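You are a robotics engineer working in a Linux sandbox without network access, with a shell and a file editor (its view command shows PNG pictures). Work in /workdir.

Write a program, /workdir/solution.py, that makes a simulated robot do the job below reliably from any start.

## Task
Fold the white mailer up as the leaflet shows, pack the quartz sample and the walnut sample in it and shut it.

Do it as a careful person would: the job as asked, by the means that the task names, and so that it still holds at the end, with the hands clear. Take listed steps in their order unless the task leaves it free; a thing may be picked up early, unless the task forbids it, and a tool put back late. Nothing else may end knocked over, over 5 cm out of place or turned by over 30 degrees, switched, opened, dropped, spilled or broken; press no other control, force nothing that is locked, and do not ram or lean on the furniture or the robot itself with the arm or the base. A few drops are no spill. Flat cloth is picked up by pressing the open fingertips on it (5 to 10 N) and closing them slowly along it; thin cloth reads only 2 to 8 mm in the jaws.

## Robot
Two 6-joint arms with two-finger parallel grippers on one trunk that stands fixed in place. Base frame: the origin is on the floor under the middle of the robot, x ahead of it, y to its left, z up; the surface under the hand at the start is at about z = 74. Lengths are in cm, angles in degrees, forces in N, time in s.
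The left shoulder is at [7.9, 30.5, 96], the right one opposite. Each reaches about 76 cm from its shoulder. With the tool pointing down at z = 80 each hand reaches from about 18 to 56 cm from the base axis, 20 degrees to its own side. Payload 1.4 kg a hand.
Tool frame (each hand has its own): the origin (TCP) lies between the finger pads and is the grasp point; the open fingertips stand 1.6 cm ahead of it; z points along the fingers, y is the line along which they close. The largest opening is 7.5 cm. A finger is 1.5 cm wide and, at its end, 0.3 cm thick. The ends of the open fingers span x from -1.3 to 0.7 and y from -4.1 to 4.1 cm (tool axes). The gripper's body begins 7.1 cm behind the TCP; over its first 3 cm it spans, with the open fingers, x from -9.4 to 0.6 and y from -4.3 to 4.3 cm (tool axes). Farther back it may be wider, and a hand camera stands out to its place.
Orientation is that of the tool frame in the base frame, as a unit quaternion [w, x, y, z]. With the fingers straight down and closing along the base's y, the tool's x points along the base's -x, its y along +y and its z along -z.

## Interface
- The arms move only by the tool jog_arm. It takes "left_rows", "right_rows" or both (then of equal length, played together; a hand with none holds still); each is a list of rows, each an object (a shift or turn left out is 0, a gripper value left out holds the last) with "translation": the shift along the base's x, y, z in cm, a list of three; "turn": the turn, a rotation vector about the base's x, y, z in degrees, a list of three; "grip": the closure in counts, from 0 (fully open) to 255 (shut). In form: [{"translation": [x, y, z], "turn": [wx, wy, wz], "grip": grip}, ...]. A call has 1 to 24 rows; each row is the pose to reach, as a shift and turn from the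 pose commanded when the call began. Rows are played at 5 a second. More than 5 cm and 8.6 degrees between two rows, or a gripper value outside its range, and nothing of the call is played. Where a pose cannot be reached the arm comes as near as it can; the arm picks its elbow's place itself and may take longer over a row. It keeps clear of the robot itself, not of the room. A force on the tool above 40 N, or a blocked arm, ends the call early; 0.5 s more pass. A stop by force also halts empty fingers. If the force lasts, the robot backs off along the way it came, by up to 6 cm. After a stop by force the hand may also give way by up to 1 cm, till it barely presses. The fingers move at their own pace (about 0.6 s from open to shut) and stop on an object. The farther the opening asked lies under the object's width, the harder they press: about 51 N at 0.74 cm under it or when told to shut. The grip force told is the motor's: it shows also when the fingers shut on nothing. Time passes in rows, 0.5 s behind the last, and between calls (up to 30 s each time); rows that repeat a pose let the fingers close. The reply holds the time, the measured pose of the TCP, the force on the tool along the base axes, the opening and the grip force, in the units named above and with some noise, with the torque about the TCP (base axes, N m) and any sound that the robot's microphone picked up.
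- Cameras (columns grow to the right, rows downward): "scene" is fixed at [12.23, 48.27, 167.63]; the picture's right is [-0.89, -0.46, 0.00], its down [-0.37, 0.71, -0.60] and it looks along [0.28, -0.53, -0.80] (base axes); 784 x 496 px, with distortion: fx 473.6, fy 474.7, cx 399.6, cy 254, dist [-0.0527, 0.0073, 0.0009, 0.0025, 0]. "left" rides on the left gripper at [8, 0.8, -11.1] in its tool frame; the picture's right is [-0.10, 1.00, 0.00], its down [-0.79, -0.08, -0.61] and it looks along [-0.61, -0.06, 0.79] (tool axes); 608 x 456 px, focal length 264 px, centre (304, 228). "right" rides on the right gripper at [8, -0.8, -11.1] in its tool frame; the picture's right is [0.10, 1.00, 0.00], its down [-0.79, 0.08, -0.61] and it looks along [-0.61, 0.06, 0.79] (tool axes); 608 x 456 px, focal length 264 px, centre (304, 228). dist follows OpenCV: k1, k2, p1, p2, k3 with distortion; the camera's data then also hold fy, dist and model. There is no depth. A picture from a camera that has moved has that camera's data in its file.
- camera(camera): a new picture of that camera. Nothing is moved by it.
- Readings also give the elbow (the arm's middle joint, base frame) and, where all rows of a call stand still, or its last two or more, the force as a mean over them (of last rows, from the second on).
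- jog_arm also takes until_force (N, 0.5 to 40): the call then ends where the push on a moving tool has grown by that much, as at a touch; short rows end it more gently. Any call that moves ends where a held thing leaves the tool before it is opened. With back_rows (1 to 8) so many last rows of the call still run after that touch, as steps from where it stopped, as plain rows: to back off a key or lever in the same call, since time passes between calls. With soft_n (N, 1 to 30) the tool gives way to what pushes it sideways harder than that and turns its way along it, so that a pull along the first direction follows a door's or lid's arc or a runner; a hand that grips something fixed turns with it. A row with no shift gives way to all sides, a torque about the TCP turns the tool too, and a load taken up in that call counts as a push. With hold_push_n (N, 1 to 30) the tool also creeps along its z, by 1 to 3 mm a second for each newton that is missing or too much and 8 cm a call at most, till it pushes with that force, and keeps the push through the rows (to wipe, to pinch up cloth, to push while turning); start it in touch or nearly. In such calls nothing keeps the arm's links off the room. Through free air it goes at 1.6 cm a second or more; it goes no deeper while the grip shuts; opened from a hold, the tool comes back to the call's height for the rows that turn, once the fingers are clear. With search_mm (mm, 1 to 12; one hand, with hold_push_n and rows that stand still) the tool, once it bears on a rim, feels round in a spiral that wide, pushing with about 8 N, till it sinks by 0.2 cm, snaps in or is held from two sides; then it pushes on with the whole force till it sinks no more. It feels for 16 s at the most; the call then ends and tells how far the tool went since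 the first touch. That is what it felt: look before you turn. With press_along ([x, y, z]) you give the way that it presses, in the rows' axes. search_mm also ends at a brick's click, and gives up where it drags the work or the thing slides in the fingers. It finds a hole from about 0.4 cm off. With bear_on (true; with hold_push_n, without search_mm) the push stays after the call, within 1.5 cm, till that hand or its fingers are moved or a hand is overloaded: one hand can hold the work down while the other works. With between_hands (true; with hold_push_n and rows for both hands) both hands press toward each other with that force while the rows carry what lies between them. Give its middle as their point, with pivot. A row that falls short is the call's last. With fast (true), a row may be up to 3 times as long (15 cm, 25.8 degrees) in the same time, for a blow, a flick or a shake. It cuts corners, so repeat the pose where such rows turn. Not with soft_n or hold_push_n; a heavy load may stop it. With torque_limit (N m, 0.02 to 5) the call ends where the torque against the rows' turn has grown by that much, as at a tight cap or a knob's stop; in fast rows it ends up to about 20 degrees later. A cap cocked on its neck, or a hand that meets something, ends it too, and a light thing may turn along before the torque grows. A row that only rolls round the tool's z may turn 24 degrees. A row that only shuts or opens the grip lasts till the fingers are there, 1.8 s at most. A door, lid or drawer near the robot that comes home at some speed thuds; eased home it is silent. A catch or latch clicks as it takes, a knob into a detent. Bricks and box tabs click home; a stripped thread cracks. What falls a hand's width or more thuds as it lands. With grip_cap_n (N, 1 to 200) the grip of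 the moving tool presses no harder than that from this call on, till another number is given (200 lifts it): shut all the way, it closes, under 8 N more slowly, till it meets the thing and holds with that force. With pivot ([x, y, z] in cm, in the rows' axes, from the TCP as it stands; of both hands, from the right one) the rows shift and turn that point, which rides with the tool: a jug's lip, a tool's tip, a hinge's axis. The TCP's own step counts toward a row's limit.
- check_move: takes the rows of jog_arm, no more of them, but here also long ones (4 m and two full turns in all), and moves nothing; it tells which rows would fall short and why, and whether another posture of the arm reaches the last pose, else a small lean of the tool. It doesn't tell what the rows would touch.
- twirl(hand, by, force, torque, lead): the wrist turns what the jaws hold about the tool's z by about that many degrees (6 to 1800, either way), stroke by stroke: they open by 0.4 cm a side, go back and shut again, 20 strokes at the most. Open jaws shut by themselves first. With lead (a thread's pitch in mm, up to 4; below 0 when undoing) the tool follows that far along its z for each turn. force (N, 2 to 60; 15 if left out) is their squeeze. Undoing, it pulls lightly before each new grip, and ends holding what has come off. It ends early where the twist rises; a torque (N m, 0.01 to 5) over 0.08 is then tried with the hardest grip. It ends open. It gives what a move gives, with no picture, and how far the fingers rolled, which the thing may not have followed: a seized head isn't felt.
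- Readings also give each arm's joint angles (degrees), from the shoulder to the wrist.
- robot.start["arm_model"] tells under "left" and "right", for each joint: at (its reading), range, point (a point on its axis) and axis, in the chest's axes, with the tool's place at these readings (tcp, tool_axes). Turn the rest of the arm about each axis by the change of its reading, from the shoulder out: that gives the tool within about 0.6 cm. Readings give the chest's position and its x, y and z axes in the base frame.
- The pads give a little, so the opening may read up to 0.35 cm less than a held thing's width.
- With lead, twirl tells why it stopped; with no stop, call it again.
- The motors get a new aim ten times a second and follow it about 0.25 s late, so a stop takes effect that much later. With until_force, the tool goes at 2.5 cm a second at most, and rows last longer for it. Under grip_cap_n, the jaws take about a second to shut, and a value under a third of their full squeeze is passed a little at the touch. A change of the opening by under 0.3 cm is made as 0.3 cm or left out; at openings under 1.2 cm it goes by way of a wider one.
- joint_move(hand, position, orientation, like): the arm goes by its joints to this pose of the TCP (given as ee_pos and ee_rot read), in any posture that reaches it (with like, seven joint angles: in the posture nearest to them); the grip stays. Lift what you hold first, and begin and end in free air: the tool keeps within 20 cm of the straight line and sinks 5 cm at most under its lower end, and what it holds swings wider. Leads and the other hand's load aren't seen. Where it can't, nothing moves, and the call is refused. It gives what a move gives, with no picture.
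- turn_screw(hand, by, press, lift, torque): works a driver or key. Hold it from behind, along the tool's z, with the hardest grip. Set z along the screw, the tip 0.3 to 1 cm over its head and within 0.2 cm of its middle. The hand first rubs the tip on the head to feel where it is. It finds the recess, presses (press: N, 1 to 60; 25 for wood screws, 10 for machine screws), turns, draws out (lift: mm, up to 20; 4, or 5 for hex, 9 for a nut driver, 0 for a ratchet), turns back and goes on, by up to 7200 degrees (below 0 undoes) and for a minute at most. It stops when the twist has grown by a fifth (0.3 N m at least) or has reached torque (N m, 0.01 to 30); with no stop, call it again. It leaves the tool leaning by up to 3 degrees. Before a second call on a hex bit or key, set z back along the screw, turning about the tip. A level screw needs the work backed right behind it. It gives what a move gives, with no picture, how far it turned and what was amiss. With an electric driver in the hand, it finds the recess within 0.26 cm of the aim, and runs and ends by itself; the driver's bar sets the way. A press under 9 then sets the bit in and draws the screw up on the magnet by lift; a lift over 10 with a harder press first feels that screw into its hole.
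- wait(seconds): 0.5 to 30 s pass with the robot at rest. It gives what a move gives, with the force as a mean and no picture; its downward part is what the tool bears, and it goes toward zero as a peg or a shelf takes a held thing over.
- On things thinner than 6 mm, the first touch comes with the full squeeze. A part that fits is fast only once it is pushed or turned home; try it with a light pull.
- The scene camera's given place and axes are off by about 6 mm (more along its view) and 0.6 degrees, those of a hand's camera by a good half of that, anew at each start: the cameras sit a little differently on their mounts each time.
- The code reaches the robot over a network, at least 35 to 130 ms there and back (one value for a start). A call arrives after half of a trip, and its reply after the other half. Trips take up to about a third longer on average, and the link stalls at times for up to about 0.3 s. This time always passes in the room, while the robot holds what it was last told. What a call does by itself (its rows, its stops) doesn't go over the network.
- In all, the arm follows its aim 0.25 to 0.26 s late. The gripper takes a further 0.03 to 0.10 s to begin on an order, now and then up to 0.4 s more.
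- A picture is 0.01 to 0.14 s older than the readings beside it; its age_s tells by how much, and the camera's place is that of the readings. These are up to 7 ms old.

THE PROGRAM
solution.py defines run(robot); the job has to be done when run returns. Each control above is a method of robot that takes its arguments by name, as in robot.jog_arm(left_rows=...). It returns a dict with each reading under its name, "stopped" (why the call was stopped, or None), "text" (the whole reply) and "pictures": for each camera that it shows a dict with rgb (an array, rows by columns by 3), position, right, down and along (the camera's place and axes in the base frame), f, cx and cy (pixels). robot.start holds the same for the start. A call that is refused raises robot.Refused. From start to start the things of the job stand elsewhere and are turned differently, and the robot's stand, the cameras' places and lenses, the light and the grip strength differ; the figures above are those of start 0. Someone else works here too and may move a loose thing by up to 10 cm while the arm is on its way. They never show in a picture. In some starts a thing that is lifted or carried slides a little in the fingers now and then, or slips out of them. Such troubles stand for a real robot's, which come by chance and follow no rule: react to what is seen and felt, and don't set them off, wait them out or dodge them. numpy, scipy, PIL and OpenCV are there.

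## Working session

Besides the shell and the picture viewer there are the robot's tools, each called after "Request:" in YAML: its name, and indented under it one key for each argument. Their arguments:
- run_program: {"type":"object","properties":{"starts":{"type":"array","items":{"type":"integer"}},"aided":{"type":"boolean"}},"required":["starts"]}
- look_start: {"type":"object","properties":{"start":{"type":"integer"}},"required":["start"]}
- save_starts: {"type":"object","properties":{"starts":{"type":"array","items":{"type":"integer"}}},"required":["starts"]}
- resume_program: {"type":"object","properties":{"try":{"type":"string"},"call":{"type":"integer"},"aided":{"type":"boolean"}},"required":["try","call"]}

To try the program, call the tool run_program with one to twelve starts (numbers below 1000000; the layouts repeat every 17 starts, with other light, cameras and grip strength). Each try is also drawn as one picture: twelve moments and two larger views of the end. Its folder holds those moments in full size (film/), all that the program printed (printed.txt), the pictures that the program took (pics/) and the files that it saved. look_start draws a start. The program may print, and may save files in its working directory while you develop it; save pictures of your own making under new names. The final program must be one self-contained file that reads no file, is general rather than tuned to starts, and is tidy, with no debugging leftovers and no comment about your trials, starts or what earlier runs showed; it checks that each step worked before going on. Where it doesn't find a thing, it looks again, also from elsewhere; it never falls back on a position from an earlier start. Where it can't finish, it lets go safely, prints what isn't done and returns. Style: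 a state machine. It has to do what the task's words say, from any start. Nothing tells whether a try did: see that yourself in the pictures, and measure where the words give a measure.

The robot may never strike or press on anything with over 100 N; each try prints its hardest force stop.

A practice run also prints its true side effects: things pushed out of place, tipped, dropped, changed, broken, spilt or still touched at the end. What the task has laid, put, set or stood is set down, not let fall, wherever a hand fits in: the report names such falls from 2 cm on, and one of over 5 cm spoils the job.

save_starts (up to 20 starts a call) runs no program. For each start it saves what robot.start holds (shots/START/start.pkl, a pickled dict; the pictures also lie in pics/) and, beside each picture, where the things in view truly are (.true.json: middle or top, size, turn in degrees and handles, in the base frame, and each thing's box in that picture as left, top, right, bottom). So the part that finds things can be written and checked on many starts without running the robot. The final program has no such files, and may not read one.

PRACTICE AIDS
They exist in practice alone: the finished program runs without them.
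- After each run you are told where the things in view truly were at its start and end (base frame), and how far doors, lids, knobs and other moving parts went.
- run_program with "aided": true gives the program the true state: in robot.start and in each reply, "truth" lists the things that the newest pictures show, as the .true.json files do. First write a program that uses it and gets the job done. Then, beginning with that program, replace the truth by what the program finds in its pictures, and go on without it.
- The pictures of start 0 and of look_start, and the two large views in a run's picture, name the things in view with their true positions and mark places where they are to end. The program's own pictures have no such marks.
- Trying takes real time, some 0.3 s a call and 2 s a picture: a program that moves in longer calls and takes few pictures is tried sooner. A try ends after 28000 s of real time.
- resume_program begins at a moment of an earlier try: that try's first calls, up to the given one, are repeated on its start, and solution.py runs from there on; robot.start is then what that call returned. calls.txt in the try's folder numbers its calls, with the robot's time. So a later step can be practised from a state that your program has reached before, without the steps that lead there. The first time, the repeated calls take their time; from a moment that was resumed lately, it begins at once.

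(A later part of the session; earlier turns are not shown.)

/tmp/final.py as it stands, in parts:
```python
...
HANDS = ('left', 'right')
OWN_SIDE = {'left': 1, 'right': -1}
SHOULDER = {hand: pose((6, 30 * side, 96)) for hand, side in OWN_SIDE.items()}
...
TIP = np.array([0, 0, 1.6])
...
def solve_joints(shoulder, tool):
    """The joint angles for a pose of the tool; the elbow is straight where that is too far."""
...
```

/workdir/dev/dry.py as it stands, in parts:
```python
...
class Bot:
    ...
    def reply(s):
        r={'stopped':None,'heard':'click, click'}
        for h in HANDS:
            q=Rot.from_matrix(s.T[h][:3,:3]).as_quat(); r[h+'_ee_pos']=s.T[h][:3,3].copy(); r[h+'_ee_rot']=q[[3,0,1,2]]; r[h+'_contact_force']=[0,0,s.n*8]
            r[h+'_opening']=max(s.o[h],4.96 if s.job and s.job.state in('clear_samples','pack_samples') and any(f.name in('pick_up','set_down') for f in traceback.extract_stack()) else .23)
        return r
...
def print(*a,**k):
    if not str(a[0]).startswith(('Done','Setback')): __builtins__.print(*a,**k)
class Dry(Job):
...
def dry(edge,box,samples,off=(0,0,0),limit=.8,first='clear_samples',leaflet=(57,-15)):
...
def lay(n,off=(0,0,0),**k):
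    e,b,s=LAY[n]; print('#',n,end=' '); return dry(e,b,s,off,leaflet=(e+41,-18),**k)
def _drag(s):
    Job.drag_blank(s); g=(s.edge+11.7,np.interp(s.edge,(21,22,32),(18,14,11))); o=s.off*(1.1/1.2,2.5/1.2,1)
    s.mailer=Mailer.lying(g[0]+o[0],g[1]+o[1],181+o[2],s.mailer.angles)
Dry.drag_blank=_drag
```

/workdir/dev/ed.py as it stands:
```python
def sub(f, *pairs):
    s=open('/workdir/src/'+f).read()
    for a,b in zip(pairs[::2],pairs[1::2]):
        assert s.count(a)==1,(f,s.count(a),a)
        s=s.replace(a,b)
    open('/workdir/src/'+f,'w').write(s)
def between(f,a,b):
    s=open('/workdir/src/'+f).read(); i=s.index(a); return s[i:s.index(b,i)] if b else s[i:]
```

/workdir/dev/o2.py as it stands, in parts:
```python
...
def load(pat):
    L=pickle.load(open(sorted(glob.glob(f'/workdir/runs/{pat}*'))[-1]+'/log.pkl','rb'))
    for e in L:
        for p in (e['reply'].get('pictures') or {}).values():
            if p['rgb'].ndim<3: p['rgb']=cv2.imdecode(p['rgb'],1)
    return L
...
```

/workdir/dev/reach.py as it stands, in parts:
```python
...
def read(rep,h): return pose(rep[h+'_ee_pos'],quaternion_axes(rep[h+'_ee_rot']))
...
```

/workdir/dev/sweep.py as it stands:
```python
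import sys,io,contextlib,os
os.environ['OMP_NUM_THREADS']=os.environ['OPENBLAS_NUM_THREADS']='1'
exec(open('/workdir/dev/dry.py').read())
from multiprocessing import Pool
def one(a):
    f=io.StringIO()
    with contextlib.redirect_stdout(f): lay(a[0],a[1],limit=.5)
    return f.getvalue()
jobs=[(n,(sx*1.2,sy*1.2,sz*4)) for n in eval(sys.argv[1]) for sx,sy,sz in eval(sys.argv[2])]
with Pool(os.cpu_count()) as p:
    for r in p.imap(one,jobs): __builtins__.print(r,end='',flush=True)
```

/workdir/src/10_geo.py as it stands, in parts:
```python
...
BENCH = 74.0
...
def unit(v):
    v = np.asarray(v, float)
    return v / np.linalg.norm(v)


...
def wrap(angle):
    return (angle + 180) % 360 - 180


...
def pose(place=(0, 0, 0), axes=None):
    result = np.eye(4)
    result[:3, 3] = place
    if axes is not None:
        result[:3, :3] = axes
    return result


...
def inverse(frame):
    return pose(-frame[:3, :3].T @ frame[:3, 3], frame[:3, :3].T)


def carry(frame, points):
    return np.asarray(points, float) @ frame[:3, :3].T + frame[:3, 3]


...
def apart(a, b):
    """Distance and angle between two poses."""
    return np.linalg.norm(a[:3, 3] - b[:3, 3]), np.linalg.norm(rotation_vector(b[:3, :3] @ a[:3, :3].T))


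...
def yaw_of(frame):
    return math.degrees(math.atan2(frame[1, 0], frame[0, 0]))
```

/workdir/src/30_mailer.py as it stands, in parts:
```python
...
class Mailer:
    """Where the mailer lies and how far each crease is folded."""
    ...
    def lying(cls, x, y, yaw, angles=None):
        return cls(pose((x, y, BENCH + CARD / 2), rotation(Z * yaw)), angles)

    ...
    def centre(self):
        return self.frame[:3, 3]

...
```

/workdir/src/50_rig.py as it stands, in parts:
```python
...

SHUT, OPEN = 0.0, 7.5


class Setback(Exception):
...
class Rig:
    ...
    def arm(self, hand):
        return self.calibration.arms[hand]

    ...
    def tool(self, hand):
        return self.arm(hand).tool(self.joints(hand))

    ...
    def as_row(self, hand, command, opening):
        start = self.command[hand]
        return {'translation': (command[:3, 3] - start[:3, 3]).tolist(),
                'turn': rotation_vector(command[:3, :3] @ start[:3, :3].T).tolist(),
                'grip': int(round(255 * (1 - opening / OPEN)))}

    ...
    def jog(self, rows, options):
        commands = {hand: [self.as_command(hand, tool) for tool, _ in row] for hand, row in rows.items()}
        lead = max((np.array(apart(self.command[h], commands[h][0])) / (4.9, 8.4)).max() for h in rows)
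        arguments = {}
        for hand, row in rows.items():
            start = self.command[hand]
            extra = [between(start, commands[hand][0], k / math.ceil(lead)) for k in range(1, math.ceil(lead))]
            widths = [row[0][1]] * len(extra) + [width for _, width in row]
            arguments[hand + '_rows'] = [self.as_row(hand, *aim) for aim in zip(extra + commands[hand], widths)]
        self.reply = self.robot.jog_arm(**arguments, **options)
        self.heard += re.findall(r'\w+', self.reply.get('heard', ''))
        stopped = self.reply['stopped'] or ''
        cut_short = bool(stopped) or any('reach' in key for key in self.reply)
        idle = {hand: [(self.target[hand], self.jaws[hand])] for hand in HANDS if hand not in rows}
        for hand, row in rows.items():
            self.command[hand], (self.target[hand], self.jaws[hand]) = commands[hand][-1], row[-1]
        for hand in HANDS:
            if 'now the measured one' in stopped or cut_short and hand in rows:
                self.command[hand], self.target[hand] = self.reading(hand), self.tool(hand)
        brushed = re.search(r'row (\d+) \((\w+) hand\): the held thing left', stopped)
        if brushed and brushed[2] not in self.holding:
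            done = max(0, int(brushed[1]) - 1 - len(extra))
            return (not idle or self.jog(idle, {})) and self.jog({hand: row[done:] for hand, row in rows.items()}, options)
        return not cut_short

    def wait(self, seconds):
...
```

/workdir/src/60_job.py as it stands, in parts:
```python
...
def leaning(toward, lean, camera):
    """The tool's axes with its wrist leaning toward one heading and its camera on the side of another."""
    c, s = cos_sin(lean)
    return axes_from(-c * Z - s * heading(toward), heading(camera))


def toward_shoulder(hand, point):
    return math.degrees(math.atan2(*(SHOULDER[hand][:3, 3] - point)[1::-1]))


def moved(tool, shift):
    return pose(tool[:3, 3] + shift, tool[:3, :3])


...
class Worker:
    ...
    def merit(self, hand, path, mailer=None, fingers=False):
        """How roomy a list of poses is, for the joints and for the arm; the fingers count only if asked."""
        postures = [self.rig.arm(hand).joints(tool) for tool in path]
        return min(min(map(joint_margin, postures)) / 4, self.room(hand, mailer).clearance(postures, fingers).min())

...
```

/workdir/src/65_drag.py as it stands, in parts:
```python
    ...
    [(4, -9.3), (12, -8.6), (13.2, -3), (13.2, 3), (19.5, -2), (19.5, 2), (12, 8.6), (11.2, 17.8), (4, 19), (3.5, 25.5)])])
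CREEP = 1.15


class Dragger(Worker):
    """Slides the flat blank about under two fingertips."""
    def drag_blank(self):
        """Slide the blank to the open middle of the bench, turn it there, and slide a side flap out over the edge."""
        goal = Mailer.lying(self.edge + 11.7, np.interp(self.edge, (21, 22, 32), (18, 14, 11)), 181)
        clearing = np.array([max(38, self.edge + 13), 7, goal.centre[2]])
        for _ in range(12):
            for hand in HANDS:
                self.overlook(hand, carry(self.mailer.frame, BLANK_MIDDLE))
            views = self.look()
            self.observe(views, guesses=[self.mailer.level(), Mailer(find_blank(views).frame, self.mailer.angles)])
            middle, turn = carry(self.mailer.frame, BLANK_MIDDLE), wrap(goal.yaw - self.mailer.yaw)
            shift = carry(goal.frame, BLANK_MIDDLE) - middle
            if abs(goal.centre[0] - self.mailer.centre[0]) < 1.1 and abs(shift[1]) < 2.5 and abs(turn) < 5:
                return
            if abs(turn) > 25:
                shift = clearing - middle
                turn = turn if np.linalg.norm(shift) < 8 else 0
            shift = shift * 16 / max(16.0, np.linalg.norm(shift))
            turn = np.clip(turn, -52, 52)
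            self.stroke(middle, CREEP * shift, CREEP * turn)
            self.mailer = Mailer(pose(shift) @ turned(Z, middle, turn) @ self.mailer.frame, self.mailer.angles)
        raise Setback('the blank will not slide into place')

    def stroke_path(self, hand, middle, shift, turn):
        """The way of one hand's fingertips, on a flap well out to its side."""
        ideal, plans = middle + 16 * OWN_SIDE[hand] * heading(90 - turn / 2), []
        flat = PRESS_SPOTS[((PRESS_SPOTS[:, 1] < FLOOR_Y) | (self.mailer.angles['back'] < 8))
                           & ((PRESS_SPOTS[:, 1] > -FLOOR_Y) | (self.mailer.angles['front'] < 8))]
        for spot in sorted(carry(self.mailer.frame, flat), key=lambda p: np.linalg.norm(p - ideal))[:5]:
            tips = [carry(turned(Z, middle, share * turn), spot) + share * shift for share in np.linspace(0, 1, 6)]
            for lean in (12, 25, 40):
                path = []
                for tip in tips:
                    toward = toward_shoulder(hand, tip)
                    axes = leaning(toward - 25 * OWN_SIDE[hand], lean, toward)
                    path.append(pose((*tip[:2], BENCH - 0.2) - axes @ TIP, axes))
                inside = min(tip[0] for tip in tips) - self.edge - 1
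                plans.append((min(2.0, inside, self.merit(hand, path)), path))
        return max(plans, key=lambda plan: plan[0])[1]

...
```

View /workdir/runs/072_start340001/film.png

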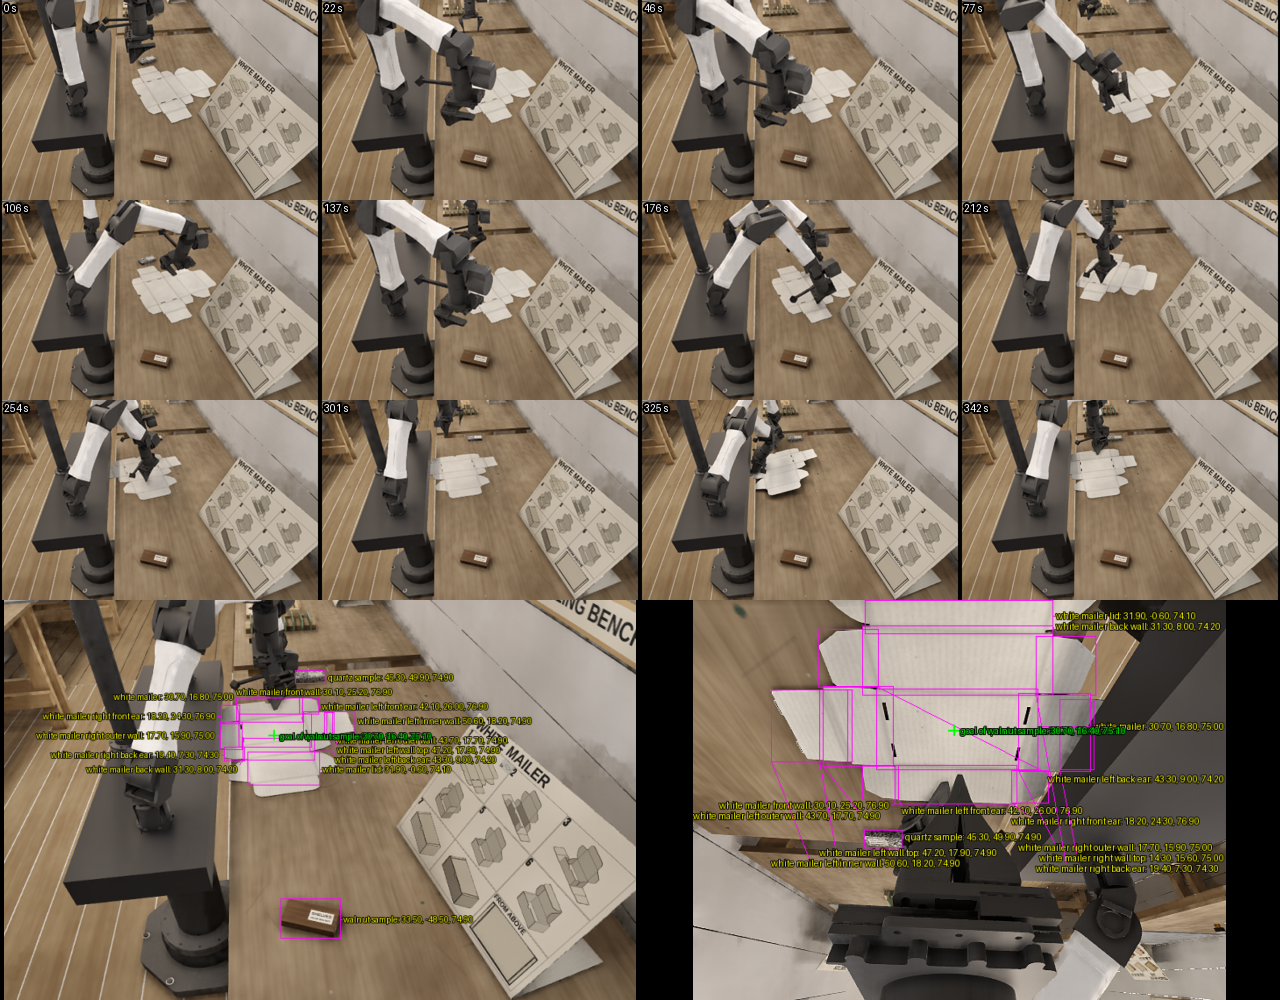

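```bash
cd /workdir && grep -h -o "[a-z]* hand out of reach[^}]*" runs/*/out.txt runs/*/printed.txt 2>/dev/null | sed 's/out of reach, approached as far as the arm can//' | cut -c1-230 | awk '{k=$0; gsub(/[0-9.]+/,"N",k); if(!(k in s)){s[k]=1; print}}' | head -30; echo; grep -h -o "! [0-9]* [a-z].*" runs/*/out.txt | cut -c1-140 | awk '{k=$0; gsub(/[0-9.]+/,"N",k); if(!(k in s)){s[k]=1; print}}' | head -20; grep -n "rig.move\|rig.jog\|exacting" src/*.py | cut -c1-190
```

```text
left hand ': 'row 4 (row 4: the arm is stretched; short by 0.4 cm and 0.0 degrees)'
right hand ': "row 3 (row 3: the arm would meet the robot's body; short by 0.8 cm and 0.0 degrees)"
right hand ': 'row 17 (row 17: joint 3 at its end (1 is at the shoulder); short by 2.0 cm and 7.0 degrees)'
left hand ': 'row 17 (row 17: joint 4 at its end (1 is at the shoulder); short by 1.5 cm and 1.0 degrees)'
right hand ': 'row 16 (row 16: the arm would meet the other arm; short by 0.5 cm and 0.0 degrees)'
left hand ': "row 9 (row 9: the arm would meet the robot's body; short by 0.8 cm and 4.0 degrees)"
left hand ': 'row 14 (row 14: the arm would meet the other arm; short by 1.2 cm and 2.0 degrees)'
left hand : row 9 (row 9: joint 4 at its end (1 is at the shoulder); short by 0.9 cm and 0.0 degrees)
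right hand : row 9 (row 9: joint 4 at its end (1 is at the shoulder); short by 1.9 cm and 1.0 degrees)
left hand ', 'right_ee_pos', 'right_ee_rot', 'right_contact_force', 'right_moment', 'right_opening', 'right_grasp_force', 'right_joint angles', 'right_elbow', 'right hand out of reach, approached as far as the arm can', "left join

! 3 stopped in row 5 (left hand): the force on the tool changed by as much as was asked; the commanded pose now lies on the row's line, as f
! 17 stopped in row 4 (left hand): the force on the tool changed by as much as was asked; the commanded pose now lies on the row's line, as 
! 57 stopped in row 8 (right hand): the held thing left the tool; the commanded pose is now the measured one {'stopped in row 8 (right hand)
! 5 stopped in row 3 (left hand): the held thing left the tool; the commanded pose is now the measured one {'stopped in row 3 (left hand)': 
! 18 stopped in row 16 (left hand): the held thing left the tool; the commanded pose is now the measured one {'stopped in row 16 (left hand)
! 20 stopped in row 8 (left hand): the force on the tool passed its limit at 40 N (the readings are from after the stop); the commanded pose
! 25 stopped in row 3 (left hand): the held thing left the tool; the commanded pose is now the  {}
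! 69 stopped in row 4 (right hand): the force on the tool passed its limit at 40 N (the reading {'stops so far': '1, the hardest at 40 N'}
! 109 stopped in row 2 (left hand): the force on the tool passed its limit at 42 N (the readings {'heard': 'click, click', 'stops so far': '
! 156 stopped in row 2 (left hand): the force on the tool passed its limit at 42 N (the readings {'stops so far': '2, the hardest at 42 N'}
! 325 stopped in row 3 (left hand): the held thing left the tool; the commanded pose is now the  {'heard': 'click, click'}
! 393 stopped in row 3 (right hand): the held thing left the tool; the commanded pose is now the {'heard': 'click, click'}
! 385 stopped in row 3 (right hand): the held thing left the tool; the commanded pose is now the {}
! 440 stopped in row 5 (left hand): the force on the tool changed by as much as was asked; the c {}
! 464 stopped in row 5 (right hand): the force on the tool passed its limit at 40 N (the reading {}
! 333 stopped in row 2 (left hand): the force on the tool passed its limit at 41 N (the readings {}
! 505 stopped in row 16 (right hand): the force on the tool changed by as much as was asked; the {}
! 459 stopped in row 18 (left hand): the force on the tool changed by as much as was asked; the  {}
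! 114 stopped in row 2 (right hand): the force on the tool changed by as much as was asked; the  {}
src/60_job.py:70:        self.exacting = False
src/60_job.py:98:        if not self.rig.move(paths, jaws, **options):
src/60_job.py:112:            if not self.rig.move({hand: [raised(tool, -depth)]}, rest=2) or self.rig.force(hand)[2] - friction > newtons - 2:
src/60_job.py:120:        self.rig.move({hand: [raised(self.rig.tool(hand), -height())]}, step=0.4, until_force=9)
src/61_slide.py:26:            if self.lies_at(goal, *((0.6, 2.5) if self.exacting else (1.3, 5))):
src/61_slide.py:28:            start, self.exacting = self.mailer, False
src/62_samples.py:68:        arrived = rig.move({hand: way[1:-1]}, step=2, rest=1) and self.holds_sample(hand)
src/62_samples.py:69:        arrived = arrived and rig.move({hand: [raised(way[-1], 0.5), raised(way[-1], -0.1)]}, step=1, rest=2)
src/62_samples.py:137:            self.rig.move({hand: [moved(self.rig.target[hand], share * to_middle - 0.3 * Z) for share in (0, 1)]}, step=0.5)
src/65_drag.py:57:        going = rig.move({hand: path[1:] for hand, path in paths.items()}, step=1.5)
src/65_drag.py:65:            going = rig.move({hand: [moved(rig.target[hand], short[hand])] for hand in HANDS}, step=0.6, rest=1)
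src/70_walls.py:40:        self.rig.move({'right': [press(lever, 0.7)]}, step=0.7)
src/70_walls.py:43:            self.rig.move({'right': [press(lever, -depth)]}, step=0.7, rest=2)
src/70_walls.py:58:        self.rig.move({'left': [self.jaws_round_front(self.mailer, 9)]}, step=1)
src/75_sides.py:149:                going = rig.move({hand: [jaws(middle, height)]}, step=0.2, rest=1)
src/85_run.py:39:            rig.move({hand: [rig.tool(hand)]}, step=1, grip_cap_n=200)
src/85_run.py:41:                rig.move({}, {hand: min(OPEN, rig.opening(hand) + 2)}, rest=3)
src/85_run.py:44:                rig.move({hand: [withdrawn(rig.target[hand], 5)]}, step=1)
src/85_run.py:49:        self.exacting = True
src/85_run.py:58:                self.rig.move({hand: [withdrawn(self.rig.target[hand], 10)]})
```

```bash
cd /workdir && cat > /tmp/q.py <<'EOF'
import pickle,glob,re
seen={}
for p in sorted(glob.glob('runs/*/log.pkl')):
    try: log=pickle.load(open(p,'rb'))
    except Exception: continue
    for e in log:
        rep=e['reply'] if isinstance(e,dict) else {}
        if not isinstance(rep,dict): continue
        for t in [rep.get('stopped') or '']+[f'{k}: {v}' for k,v in rep.items() if 'out of reach' in k]:
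            k=re.sub(r'[-0-9.]+|left|right','N',t)
            if t and k not in seen: seen[k]=1; print(p.split('/')[1],e.get('n'),t[:420])
EOF
timeout 500 python /tmp/q.py; cat src/61_slide.py
```

```text
HOLD_R = 3.4


class Slider(Worker):
    """Moves the box about by its raised front wall."""

    def wall_grasp(self, side, x, lean, camera):
        """A pose of jaws round the front wall, from above."""
        angle = self.mailer.angles['front']
        y, z = behind(angle, HOLD_R + (len(self.packed) > 1), 0)
        return Stance(self.mailer, side).hand((x, -FLOOR_Y - y, z), (lean, angle - 90), camera)

    def pinch_wall(self, hand, tool):
        self.go(hand, withdrawn(tool, 5), 3.5)
        self.confirm()
        self.move({hand: [tool]}, step=1.2)
        self.move({}, {hand: SHUT}, rest=3)
        if self.rig.opening(hand) < 0.1:
            raise Setback('the jaws have missed the front wall')
        self.holding.add(hand)
        return self.grip_on(hand)

    def slide_box(self, goal):
        """Slide the box by its front wall to the goal, with a new hold where the wrist runs out of play."""
        for _ in range(6):
            if self.lies_at(goal, *((0.6, 2.5) if self.exacting else (1.3, 5))):
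                return
            start, self.exacting = self.mailer, False
            boxes = [Mailer(between(start.frame, goal.frame, share), start.angles) for share in np.linspace(0, 1, 19)]
            plans = []
            for hand, x, lean, camera in itertools.product(HANDS, (-2.8, 2.8), (0, -20, 20, -35, 35), (0, 180)):
                tools = [box.frame @ inverse(start.frame) @ self.wall_grasp(1, x, lean, camera) for box in boxes]
                merits = [min(self.merit(hand, [tool], box), joint_margin(self.rig.arm(hand).joints(withdrawn(tool, 5))))
                          for tool, box in zip(tools, boxes)]
                count = next((k for k, merit in enumerate(merits) if merit < 1), len(merits))
                plans.append((count + min(merits[:count] + [3]) / 4 - abs(lean) / 100, count, hand, tools[0]))
            _, count, hand, tool = max(plans, key=lambda plan: plan[0])
            if count < 3:
                break
            grip = self.pinch_wall(hand, tool)
            self.move({hand: [grip(box, start.angles['front']) for box in boxes[:count]]}, rest=2)
            self.mailer = boxes[count - 1]
            self.let_go(hand)
            self.survey({'front': (), 'back': ()})
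        raise Setback('the box will not slide into place')

Traceback (most recent call last):
  File "/tmp/q.py", line 7, in <module>
    rep=e['reply'] if isinstance(e,dict) else {}
        ~^^^^^^^^^
KeyError: 'reply'
```

```bash
cd /workdir && sed -i "s/rep=e\['reply'\] if/rep=e.get('reply',{}) if/" /tmp/q.py && timeout 500 python /tmp/q.py; grep -h -o "the commanded pose[^{']*" runs/*/out.txt runs/*/printed.txt | cut -c1-200 | sort | uniq -c | sort -rn | head
```

```text
023_start11 54 right hand out of reach, approached as far as the arm can: row 12 (row 12: the arm would meet the robot's body; short by 0.8 cm and 2.0 degrees)
033_start16 57 stopped in row 8 (right hand): the held thing left the tool; the commanded pose is now the measured one
041_start16 20 stopped in row 8 (left hand): the force on the tool passed its limit at 40 N (the readings are from after the stop); the commanded pose is now the measured one
063_start20 419 left hand out of reach, approached as far as the arm can: row 14 (row 14: the arm would meet the other arm; short by 1.2 cm and 2.0 degrees)
063_start22 440 stopped in row 5 (left hand): the force on the tool changed by as much as was asked; the commanded pose now lies on the row's line, as far along as the tool got
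     14 the commanded pose is now the  
     10 the commanded pose is now the 
      6 the commanded pose now lies on the row
      4 the commanded pose is now the measured one 
      4 the commanded pose is now the measured one
```

```bash
cd /workdir && cat src/62_samples.py; grep -n "feel_down" src/*.py; cat dev/aid2.py | head -70; cat dev/ed.py o.sh
```

```text
class Packer(Explorer, Slider):
    """Moves the samples: first out of the way, later into the box."""

    @staticmethod
    def sample_grasps(frame):
        """Poses of jaws round a sample, the upright ones first."""
        grasps = []
        for lean, flip in itertools.product((0, 10, -10, 20, -20, 30, -30, 45, -45), (1, -1)):
            c, s = cos_sin(lean)
            axes = axes_from(frame[:3, :3] @ (s, 0, -c), flip * frame[:3, 0])
            grasps.append(pose(carry(frame, (0, 0, -0.5)) - axes @ TIP, axes))
        return grasps

    def holds_sample(self, hand):
        return self.rig.jaws[hand] == SHUT and abs(self.rig.opening(hand) - SAMPLE[1]) < 0.5

    def draw_in(self, hand):
        """Press the fingertips on a sample that the jaws cannot get round, and slide it toward where they can."""
        top, strokes = carry(self.samples[hand], Z * SAMPLE[2] / 2), []
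        shift = np.array([max(40, self.edge + 12), OWN_SIDE[hand] * 44, top[2]]) - top
        shift *= 12 / max(12.0, np.linalg.norm(shift))
        for lean in (-15, 0, 15, 30, 45):
            axes = leaning(toward_shoulder(hand, top), lean, toward_shoulder(hand, top))
            start, end = (pose(tip - axes @ TIP, axes) for tip in (top, top + shift))
            strokes.append((min(3, self.merit(hand, [raised(start, 4), start, end])), start, end))
        merit, start, end = max(strokes, key=lambda stroke: stroke[0])
        if merit < 0.3:
            raise Setback('a sample lies out of reach')
        self.go(hand, raised(start, 4), SHUT)
        depth = self.bear_down(hand, start, 8)
        self.trace(f'pressed {depth:.1f}', [hand])
        self.move({hand: [raised(end, -depth)]}, step=1, rest=1)
        self.trace('drawn', [hand])
        self.samples[hand] = moved(self.samples[hand], shift - self.rig.strain(hand) * (1, 1, 0))
        self.move({hand: [raised(self.rig.tool(hand), height) for height in (1, 4)]}, step=1.5)

    def pick_up(self, hand, plan):
        """Take a hand's sample, after a look from just above it; the way on that plan gives for it."""
        for _ in range(6):
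            expected = self.samples[hand]
            grasp = plan(hand, expected)[0]
            if self.merit(hand, [raised(grasp, 7), grasp]) < 0.6:
                self.draw_in(hand)
                continue
            self.go(hand, raised(grasp, 7), OPEN)
            near = [frame for _, frame in self.samples_in([self.rig.look(hand)]) if apart(frame, expected)[0] < 13]
            if not near:
                self.note_samples(self.look_round(next(self.lookouts)))
                continue
            self.samples[hand] = near[0]
            way = plan(hand, near[0])
            distance, angle = apart(raised(way[0], 7), self.rig.target[hand])
            if distance < 2.5 and angle < 15:
                break
        else:
            raise Setback('a sample does not stay in sight and reach')
        self.move({hand: [raised(way[0], 3), way[0]]}, step=1.5)
        self.move({}, {hand: SHUT}, rest=3)
        self.trace('taken', [hand])
        if not self.holds_sample(hand):
            raise Setback('the jaws have missed a sample')
        self.holding.add(hand)
        return way

    def set_down(self, hand, way, opening):
        """Carry a sample along a way and let go at its end; if that is blocked, put it back."""
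        rig, start = self.rig, self.samples[hand]
        arrived = rig.move({hand: way[1:-1]}, step=2, rest=1) and self.holds_sample(hand)
        arrived = arrived and rig.move({hand: [raised(way[-1], 0.5), raised(way[-1], -0.1)]}, step=1, rest=2)
        self.trace('down', [hand])
        self.samples[hand] = rig.tool(hand) @ inverse(way[0]) @ start
        self.samples[hand][2, 3] = BENCH + SAMPLE[2] / 2
        if not self.holds_sample(hand):
            raise Setback('a sample has slipped from the jaws')
        if not arrived:
            reached = int(np.argmin([apart(tool, rig.tool(hand))[0] for tool in way]))
            self.samples[hand] = start
            self.move({hand: way[max(reached - 1, 0)::-1]}, step=2, rest=1)
            raise Setback("a sample's way is blocked")
        self.holding.discard(hand)
        self.move({}, {hand: opening}, rest=2)

    def way_aside(self, hand, frame):
        """The best grasp of a sample, and its way to the hand's end of the bench, beside where the wrist will pass."""
        plans, x = [], self.edge + 27 if hand == 'left' and self.edge < 25 else max(self.edge + 9, 30)
        for grasp, yaw in itertools.product(self.sample_grasps(frame), range(-180, 180, 30)):
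            if abs(wrap(yaw - yaw_of(frame))) < 100:
                spot = pose((x, OWN_SIDE[hand] * 50, frame[2, 3]), rotation(Z * yaw))
                leave = spot @ inverse(frame) @ grasp
                merit = min(3, self.merit(hand, [raised(grasp, 7), grasp, leave, raised(leave, 7)]))
                plans.append((merit - apart(grasp, leave)[1] / 100 - abs(spot[1, 0]), grasp, leave))
        _, grasp, leave = max(plans, key=lambda plan: plan[0])
        return [grasp, raised(grasp, 1), raised(leave, 1), leave]

    def clear_samples(self):
        """Move the samples out of the blank's sweep."""
        for hand in HANDS:
            if OWN_SIDE[hand] * self.samples[hand][1, 3] < 44:
                way = self.pick_up(hand, self.way_aside)
                self.set_down(hand, way, OPEN)
                self.move({hand: [raised(way[-1], 7)]})

    def way_in(self, hand, frame):
        """The best grasp of a sample, and its way: low round the lid's wing, over the side wall and down."""
        box, out, plans = self.mailer.level().frame, -OWN_SIDE[hand], []
        level, over = CARD / 2 + SAMPLE[2] * (len(self.packed) + 0.5), WALL + SAMPLE[2] / 2 + 1.3
        for grasp, yaw, wide in itertools.product(self.sample_grasps(frame), (0, 180), (20, 23)):
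            stops = [(out * wide, 12, 2), (out * wide, 1, 2), (out * 17, -1, 2), (out * 17, -1, over),
                     (0, -1, over), (0, -0.3, over - 1), (0, -0.3, level)]
            way = [grasp, raised(grasp, 1)]
            way += [box @ pose(stop, rotation(Z * yaw)) @ inverse(frame) @ grasp for stop in stops]
            turn = apart(grasp, way[-1])[1]
            if turn < 150:
                merit = min(1.0, self.merit(hand, [raised(grasp, 7), *way[1:], between(way[2], way[3], 0.6)]))
                plans.append((merit - turn / 500 - wide / 30, way))
        self.trace(f'plan {max(p[0] for p in plans):.2f}', ())
        return max(plans, key=lambda plan: plan[0])[1]

    def has_fallen_in(self, hand):
        """Brush a sample that has slipped near the box off the side wall, feel for it inside, and slide it to the middle."""
        def above(x):
            frames = [self.mailer.level().frame @ pose((x, -1, WALL + 1), rotation(Z * yaw)) for yaw in (0, 180)]
            return [grasp for frame in frames for grasp in self.sample_grasps(frame)]
        if apart(self.samples[hand], self.mailer.frame)[0] > 16:
            return False
        out, slipped_at = -OWN_SIDE[hand], Stance(self.mailer).local(self.samples[hand][:3, 3])[0]
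        self.park(other(hand))
        sweep = max(zip(above(out * 16), above(out * 4)), key=lambda path: min(1.0, self.merit(hand, path)))
        self.go(hand, sweep[0], 3.0)
        self.move({hand: [sweep[1]]}, step=1)
        self.survey(hands=[hand])
        self.go(hand, max(above(0), key=lambda tool: min(1.0, self.merit(hand, [tool, raised(tool, -5)]))), 3.0)
        start, height = self.rig.target[hand], self.feel_down(hand)
        inside = height > CARD + SAMPLE[2] * (len(self.packed) + 0.4)
        if inside:
            to_middle = self.mailer.frame[:3, 0] * -np.clip(slipped_at, -3, 3)
            self.rig.move({hand: [moved(self.rig.target[hand], share * to_middle - 0.3 * Z) for share in (0, 1)]}, step=0.5)
        self.move({hand: [raised(self.rig.tool(hand), 1), start]}, step=1.5)
        self.trace(f'felt {height:.1f}')
        self.survey()
        return inside

    def pack_samples(self):
        for hand in HANDS:
            if hand in self.packed:
                continue
            if not self.has_fallen_in(hand):
                self.slide_box(Mailer.lying(max(41, self.edge + 14.5), -3 * OWN_SIDE[hand], -90 + 38 * OWN_SIDE[hand]))
                self.park(other(hand))
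                way = self.pick_up(hand, self.way_in)
                self.set_down(hand, way, SAMPLE[1] + 0.7)
                self.move({hand: [raised(way[-1], 1), way[-2], raised(way[-3], 1), raised(way[-4], 1)]}, step=1.5)
                self.survey()
                if (np.abs(carry(inverse(self.mailer.frame), self.samples[hand][:3, 3])[:2]) > (5, 3)).any():
                    raise Setback('a sample has come down beside the box')
            self.packed.append(hand)
            del self.samples[hand]


src/60_job.py:116:    def feel_down(self, hand):
src/62_samples.py:133:        start, height = self.rig.target[hand], self.feel_down(hand)
src/85_run.py:37:                self.feel_down(hand)
class Aid:
    fit = None
    def trace(s, tag, hands=HANDS):
        if tag == 'seen':
            m = s.fit.mailer; out(f"      seen {m.centre.round(1)} y{m.yaw:.1f} t{math.degrees(math.acos(min(1, m.frame[2, 2]))):.0f} " + ' '.join(f'{short(n)}={a:.0f}' for n, a in m.angles.items() if abs(a) > 1.5 and not (HIDE and n[:3] not in ('lid', 'tuc', 'win') and abs(a - 90) < 4.5)), f'({s.fit.share():.2f} of {len(s.fit.sure)})'); hands = ()
        show(s.rig, tag, hands)
    def snapshot(s):
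        if s.mailer is None: return None
        return dict(errors=s.rig.calibration.errors.round(3).tolist(), frame=s.mailer.frame.round(5).tolist(), angles={k: round(float(a), 1) for k, a in s.mailer.angles.items()}, edge=s.edge, packed=list(s.packed), locked=list(s.locked), command={h: c.round(5).tolist() for h, c in s.rig.command.items()}, target={h: c.round(5).tolist() for h, c in s.rig.target.items()}, holding=list(s.holding), jaws={h: float(j) for h, j in s.rig.jaws.items()}, samples={k: f.round(4).tolist() for k, f in s.samples.items()}, clutter=[(k, int(np.flatnonzero(r)[0]), int(np.flatnonzero(r)[-1])) for k, r in enumerate(s.clutter == 0) if r.any()])
    def save(s):
        out('SAVE', s.rig.robot.n); open(f'state{s.rig.robot.n}.txt', 'w').write('STATE=' + repr(s.snapshot()) + '\n')
    def restore(s):
        s.rig.calibration = Calibration(np.array(STATE['errors'])); s.mailer = Mailer(np.array(STATE['frame']), STATE['angles']); s.edge = STATE['edge']; s.packed = list(STATE["packed"]); s.locked = set(STATE['locked']); s.holding.update(STATE.get('holding', ()))
        s.rig.command = {h: np.array(c) for h, c in STATE['command'].items()}; s.rig.target = {h: np.array(c) for h, c in STATE['target'].items()}; s.rig.jaws = STATE['jaws']; s.samples = {k: np.array(f) for k, f in STATE['samples'].items()}
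        m = np.zeros(GRID.shape[:2], bool)
        for k, a, b in STATE['clutter']: m[k, a:b + 1] = True
        s.clutter = distance_map(m)
    def peek(s, tag, cameras=('left', 'right')):
        for c in cameras: s.rig.robot.camera(camera=c)
        s.trace(tag)
def make(robot, *bases):
    P = robot.start.setdefault('pictures', {})
    for c in CAMERAS:
        if c not in P: P[c] = robot.camera(camera=c)['pictures'][c]
    J = type('J', (Aid, *bases), {})(robot); robot.job = J
    if 'STATE' in globals(): J.restore()
    return J
def run(robot):
    def guarded(spy):
        try: main(spy)
        except Exception as e:
            import traceback; out('FAIL', repr(e), [f'{t.name}:{t.lineno}' for t in traceback.extract_tb(e.__traceback__)][2:])
        for c in CAMERAS: spy.camera(camera=c)
    dev_run(robot, guarded)
def sub(f, *pairs):
    s=open('/workdir/src/'+f).read()
    for a,b in zip(pairs[::2],pairs[1::2]):
        assert s.count(a)==1,(f,s.count(a),a)
        s=s.replace(a,b)
    open('/workdir/src/'+f,'w').write(s)
def between(f,a,b):
    s=open('/workdir/src/'+f).read(); i=s.index(a); return s[i:s.index(b,i)] if b else s[i:]
#!/bin/bash
cd /workdir; n=${1:-$(ls -d runs/* | tail -1 | cut -c6-8)}; for d in runs/${n}_*; do echo "== $d"; grep '\*\|^   !\|FAIL' $d/out.txt | grep -v "heard': 'click, click'" | cut -c1-210; done; date
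```

```bash
cd /workdir && cp -r src /tmp/src_v3 && cp -r src keep/src_v3 && python - <<'EOF'
exec(open('dev/ed.py').read())
sub('50_rig.py',
"""SHUT, OPEN = 0.0, 7.5
""","""SHUT, OPEN = 0.0, 7.5
SHORTFALL = re.compile(r'(\\w+) hand out of reach.*?row (\\d+).*?short by ([\\d.]+) cm and ([\\d.]+)')
""",
"""        arguments = {}
        for hand, row in rows.items():
            start = self.command[hand]
            extra = [between(start, commands[hand][0], k / math.ceil(lead)) for k in range(1, math.ceil(lead))]
            widths = [row[0][1]] * len(extra) + [width for _, width in row]
            arguments[hand + '_rows'] = [self.as_row(hand, *aim) for aim in zip(extra + commands[hand], widths)]
""","""        arguments = {}
        for hand, row in rows.items():
            start = self.command[hand]
            extra = [between(start, commands[hand][0], k / math.ceil(lead)) for k in range(1, math.ceil(lead))]
            commands[hand] = extra + commands[hand]
            widths = [row[0][1]] * len(extra) + [width for _, width in row]
            arguments[hand + '_rows'] = [self.as_row(hand, *aim) for aim in zip(commands[hand], widths)]
""",
"""        cut_short = bool(stopped) or any('reach' in key for key in self.reply)
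""","""        shortfalls = SHORTFALL.findall(self.reply['text'])
""",
"""        for hand in HANDS:
            if 'now the measured one' in stopped or cut_short and hand in rows:
""","""        if shortfalls:
            self.fall_short(commands, shortfalls)
        for hand in HANDS:
            if 'now the measured one' in stopped or stopped and hand in rows:
""",
"""        return not cut_short
""","""        return not (stopped or shortfalls)

    def fall_short(self, commands, shortfalls):
        \"\"\"A row that is out of reach is the call's last: the commands stay there, less what a hand has missed it by.\"\"\"
        last = min(int(row) for _, row, _, _ in shortfalls)
        misses = {hand: (float(distance), float(angle)) for hand, _, distance, angle in shortfalls}
        for hand, rows in commands.items():
            aim, reading = rows[min(last, len(rows)) - 1], self.reading(hand)
            shares = np.minimum(1, misses.get(hand, (0, 0)) / np.maximum(apart(aim, reading), 1e-6))
            shift, turn = (between(aim, reading, share) for share in shares)
            self.command[hand] = pose(shift[:3, 3], turn[:3, :3])
            self.target[hand] = self.arm(hand).tool(solve_joints(SHOULDER[hand], self.command[hand]))
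""")
sub('65_drag.py',
"""CREEP = 1.15
""","""CREEP, GIVE = 1.15, 2.5
""",
"""        goal = Mailer.lying(self.edge + 11.7, np.interp(self.edge, (21, 22, 32), (18, 14, 11)), 181)
""","""        inset, y, yaw = (np.interp(self.edge, (21, 22, 32), by_edge)
                         for by_edge in ((12, 11.7, 11.7), (17, 14, 11), (177, 181, 181)))
        goal = Mailer.lying(self.edge + inset, y, yaw)
""",
"""        for _ in range(12):
""","""        for slack in [0.5] * 2 + [1] * 10:
""",
"""            if abs(goal.centre[0] - self.mailer.centre[0]) < 1.1 and abs(shift[1]) < 2.5 and abs(turn) < 5:
""","""            if (np.abs([goal.centre[0] - self.mailer.centre[0], shift[1], turn]) < slack * np.array([1.1, 2.5, 5])).all():
""",
"""            for lean in (12, 25, 40):
                path = []
                for tip in tips:
                    toward = toward_shoulder(hand, tip)
                    axes = leaning(toward - 25 * OWN_SIDE[hand], lean, toward)
                    path.append(pose((*tip[:2], BENCH - 0.2) - axes @ TIP, axes))
                inside = min(tip[0] for tip in tips) - self.edge - 1
                plans.append((min(2.0, inside, self.merit(hand, path)), path))
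""","""            onward = (tips[-1] - tips[-2]) / max(1e-6, np.linalg.norm(tips[-1] - tips[-2]))
            for roll, lean in itertools.product((0, 55), (12, 25, 40)):
                path = []
                for tip in tips:
                    toward = toward_shoulder(hand, tip)
                    axes = leaning(toward - 25 * OWN_SIDE[hand], lean, toward - roll * OWN_SIDE[hand])
                    path.append(pose((*tip[:2], BENCH - 0.2) - axes @ TIP, axes))
                inside = min(tip[0] for tip in tips) - self.edge - 1
                plans.append((min(2.0, inside, self.merit(hand, [*path, moved(path[-1], GIVE * onward)])), path))
""")
EOF
sed -i "s/r={'stopped':None,'heard':'click, click'}/r={'stopped':None,'heard':'click, click','text':''}/; s/g=(s.edge+11.7,np.interp(s.edge,(21,22,32),(18,14,11)))/near=s.edge<21; g=(s.edge+11.7+.3*near,np.interp(s.edge,(21,22,32),(17,14,11)))/; s/181+o\[2\]/181-4*near+o[2]/" dev/dry.py
cat > /tmp/k.py <<'EOF'
exec(open('/workdir/dev/dry.py').read())
sp=Dragger.stroke_path
def spy(s,hand,middle,shift,turn):
    p=sp(s,hand,middle,shift,turn); tip=carry(p[0],TIP); loc=carry(inverse(s.mailer.frame),tip)
    roll=wrap(yaw_of(p[0])-toward_shoulder(hand,tip)); lean=math.degrees(math.acos(-p[0][2,2]))
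    e=p[-1][:3,3]-p[-2][:3,3]
    __builtins__.print(f' {hand[0]}({loc[0]:.0f},{loc[1]:.0f}) r{roll:.0f} l{lean:.0f} m{s.merit(hand,[*p,moved(p[-1],2.5*unit(e))]):.1f}',end='' if hand=='left' else ' |')
    return p
Dry.stroke_path=spy
class Stop(Exception): pass
def tf(s): raise RuntimeError('x')
Dry.take_front=tf
for n in eval(sys.argv[1]):
    try: lay(n,limit=.3)
    except Exception as e: print(repr(e))
EOF
python /tmp/k.py "(1,2,10,11,14,0,7,4)" | cut -c1-700
```

```text
# 1  l(-12,9) r1 l12 m5.5 r(13,3) r-13 l40 m3.4 | l(-13,3) r1 l12 m3.6 r(12,9) r-1 l12 m3.9 | l(-4,-9) r-56 l12 m5.9 r(4,19) r-1 l12 m3.6 | l(-4,-9) r-56 l12 m6.1 r(-4,19) r-1 l12 m4.2 |   STOP x
edge 18.4 off (0, 0, 0): calls 52 pics 15 rows 351 cpu 6 
# 2  l(13,-3) r1 l12 m3.3 r(-11,18) r-1 l12 m2.9 | l(4,-9) r-56 l12 m5.9 r(-4,19) r-1 l12 m3.4 | l(-4,-9) r-56 l12 m6.0 r(-4,19) r-1 l12 m4.5 |   STOP x
edge 18.4 off (0, 0, 0): calls 50 pics 12 rows 313 cpu 7 
# 10  l(-13,-3) r1 l12 m5.8 r(11,18) r-13 l40 m2.0 | l(-4,-9) r-56 l12 m5.9 r(4,19) r-5 l25 m2.7 | l(-4,-9) r-56 l12 m6.1 r(-4,19) r-1 l12 m4.4 |   STOP x
edge 18.5 off (0, 0, 0): calls 42 pics 12 rows 276 cpu 4 
# 11  l(-4,-9) r1 l12 m5.8 r(-4,19) r-5 l25 m2.0 | l(-4,-9) r1 l12 m3.8 r(-4,19) r-1 l12 m5.9 |   STOP x
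edge 18.5 off (0, 0, 0): calls 39 pics 9 rows 257 cpu 5 
# 14  l(-11,18) r1 l12 m5.7 r(12,-9) r-1 l12 m2.2 | l(-12,9) r1 l12 m3.9 r(13,3) r-1 l12 m4.3 | l(-13,-3) r-56 l12 m5.8 r(11,18) r-1 l12 m4.4 | l(-4,-9) r1 l12 m3.7 r(4,19) r-1 l12 m3.2 | l(-4,-9) r-56 l12 m6.0 r(-4,19) r-1 l12 m4.6 |   STOP x
edge 18.5 off (0, 0, 0): calls 70 pics 18 rows 465 cpu 8 
# 0  l(-11,18) r5 l25 m5.3 r(12,-9) r-5 l25 m5.5 | l(-11,18) r1 l12 m5.4 r(12,-9) r-1 l12 m5.9 | l(-12,9) r1 l12 m2.6 r(13,-3) r56 l12 m2.2 | l(-13,-3) r-56 l12 m5.8 r(12,9) r-1 l12 m2.1 | l(-4,-9) r1 l12 m3.5 r(4,19) r-1 l12 m3.9 | l(-4,-9) r1 l12 m6.0 r(4,19) r-1 l12 m2.5 |   STOP x
edge 23.1 off (0, 0, 0): calls 72 pics 21 rows 517 cpu 8 
# 7  l(4,-9) r-56 l12 m5.8 r(-4,26) r-13 l40 m3.2 | l(-4,-9) r1 l12 m6.1 r(4,19) r-1 l12 m4.4 |   STOP x
edge 23.3 off (0, 0, 0): calls 39 pics 9 rows 255 cpu 5 
# 4  l(11,18) r1 l12 m5.7 r(-12,-9) r-1 l12 m5.7 | l(12,9) r1 l12 m5.2 r(-13,-3) r-5 l25 m5.1 | l(13,-3) r1 l12 m5.2 r(-12,9) r-5 l25 m5.0 | l(4,-9) r1 l12 m5.4 r(-4,19) r-5 l25 m5.3 | l(-4,-9) r1 l12 m5.7 r(4,19) r-1 l12 m5.8 |   STOP x
edge 33.4 off (0, 0, 0): calls 69 pics 18 rows 461 cpu 8 
```

```bash
cd /workdir && time python dev/sweep.py "(1,11)" "[(1,1,-1.25),(-1,-1,1.25),(1,-1,-1.25),(-1,1,1.25)]" | cut -c1-420
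```

```text
# 1 edge 18.4 off (1.2, 1.2, -5.0): calls 582 pics 174 rows 3794 cpu 67 
# 1 edge 18.4 off (-1.2, -1.2, 5.0): calls 567 pics 168 rows 3754 cpu 66 tip_blank/go ldeck=0.5; take_front/tip_blank rdeck=0.4; take_front rdeck=0.5; pack_samples/set_down ldeck=0.5
# 1 edge 18.4 off (1.2, -1.2, -5.0): calls 567 pics 168 rows 3703 cpu 59 
# 1 edge 18.4 off (-1.2, 1.2, 5.0): calls 566 pics 168 rows 3755 cpu 64 take_front/tip_blank rdeck=0.4; take_front rdeck=0.5; pack_samples/set_down ldeck=0.2
# 11 edge 18.5 off (1.2, 1.2, -5.0): calls 570 pics 168 rows 3704 cpu 64 
# 11 edge 18.5 off (-1.2, -1.2, 5.0): calls 555 pics 162 rows 3667 cpu 66 take_front/tip_blank rdeck=0.5; pack_samples/set_down ldeck=0.5
# 11 edge 18.5 off (1.2, -1.2, -5.0): calls 555 pics 162 rows 3624 cpu 59 
# 11 edge 18.5 off (-1.2, 1.2, 5.0): calls 554 pics 162 rows 3666 cpu 61 take_front/tip_blank rdeck=0.5; pack_samples/set_down ldeck=0.2,rdeck=0.5
real	4m18.676s
user	8m10.566s
sys	0m2.188s
```

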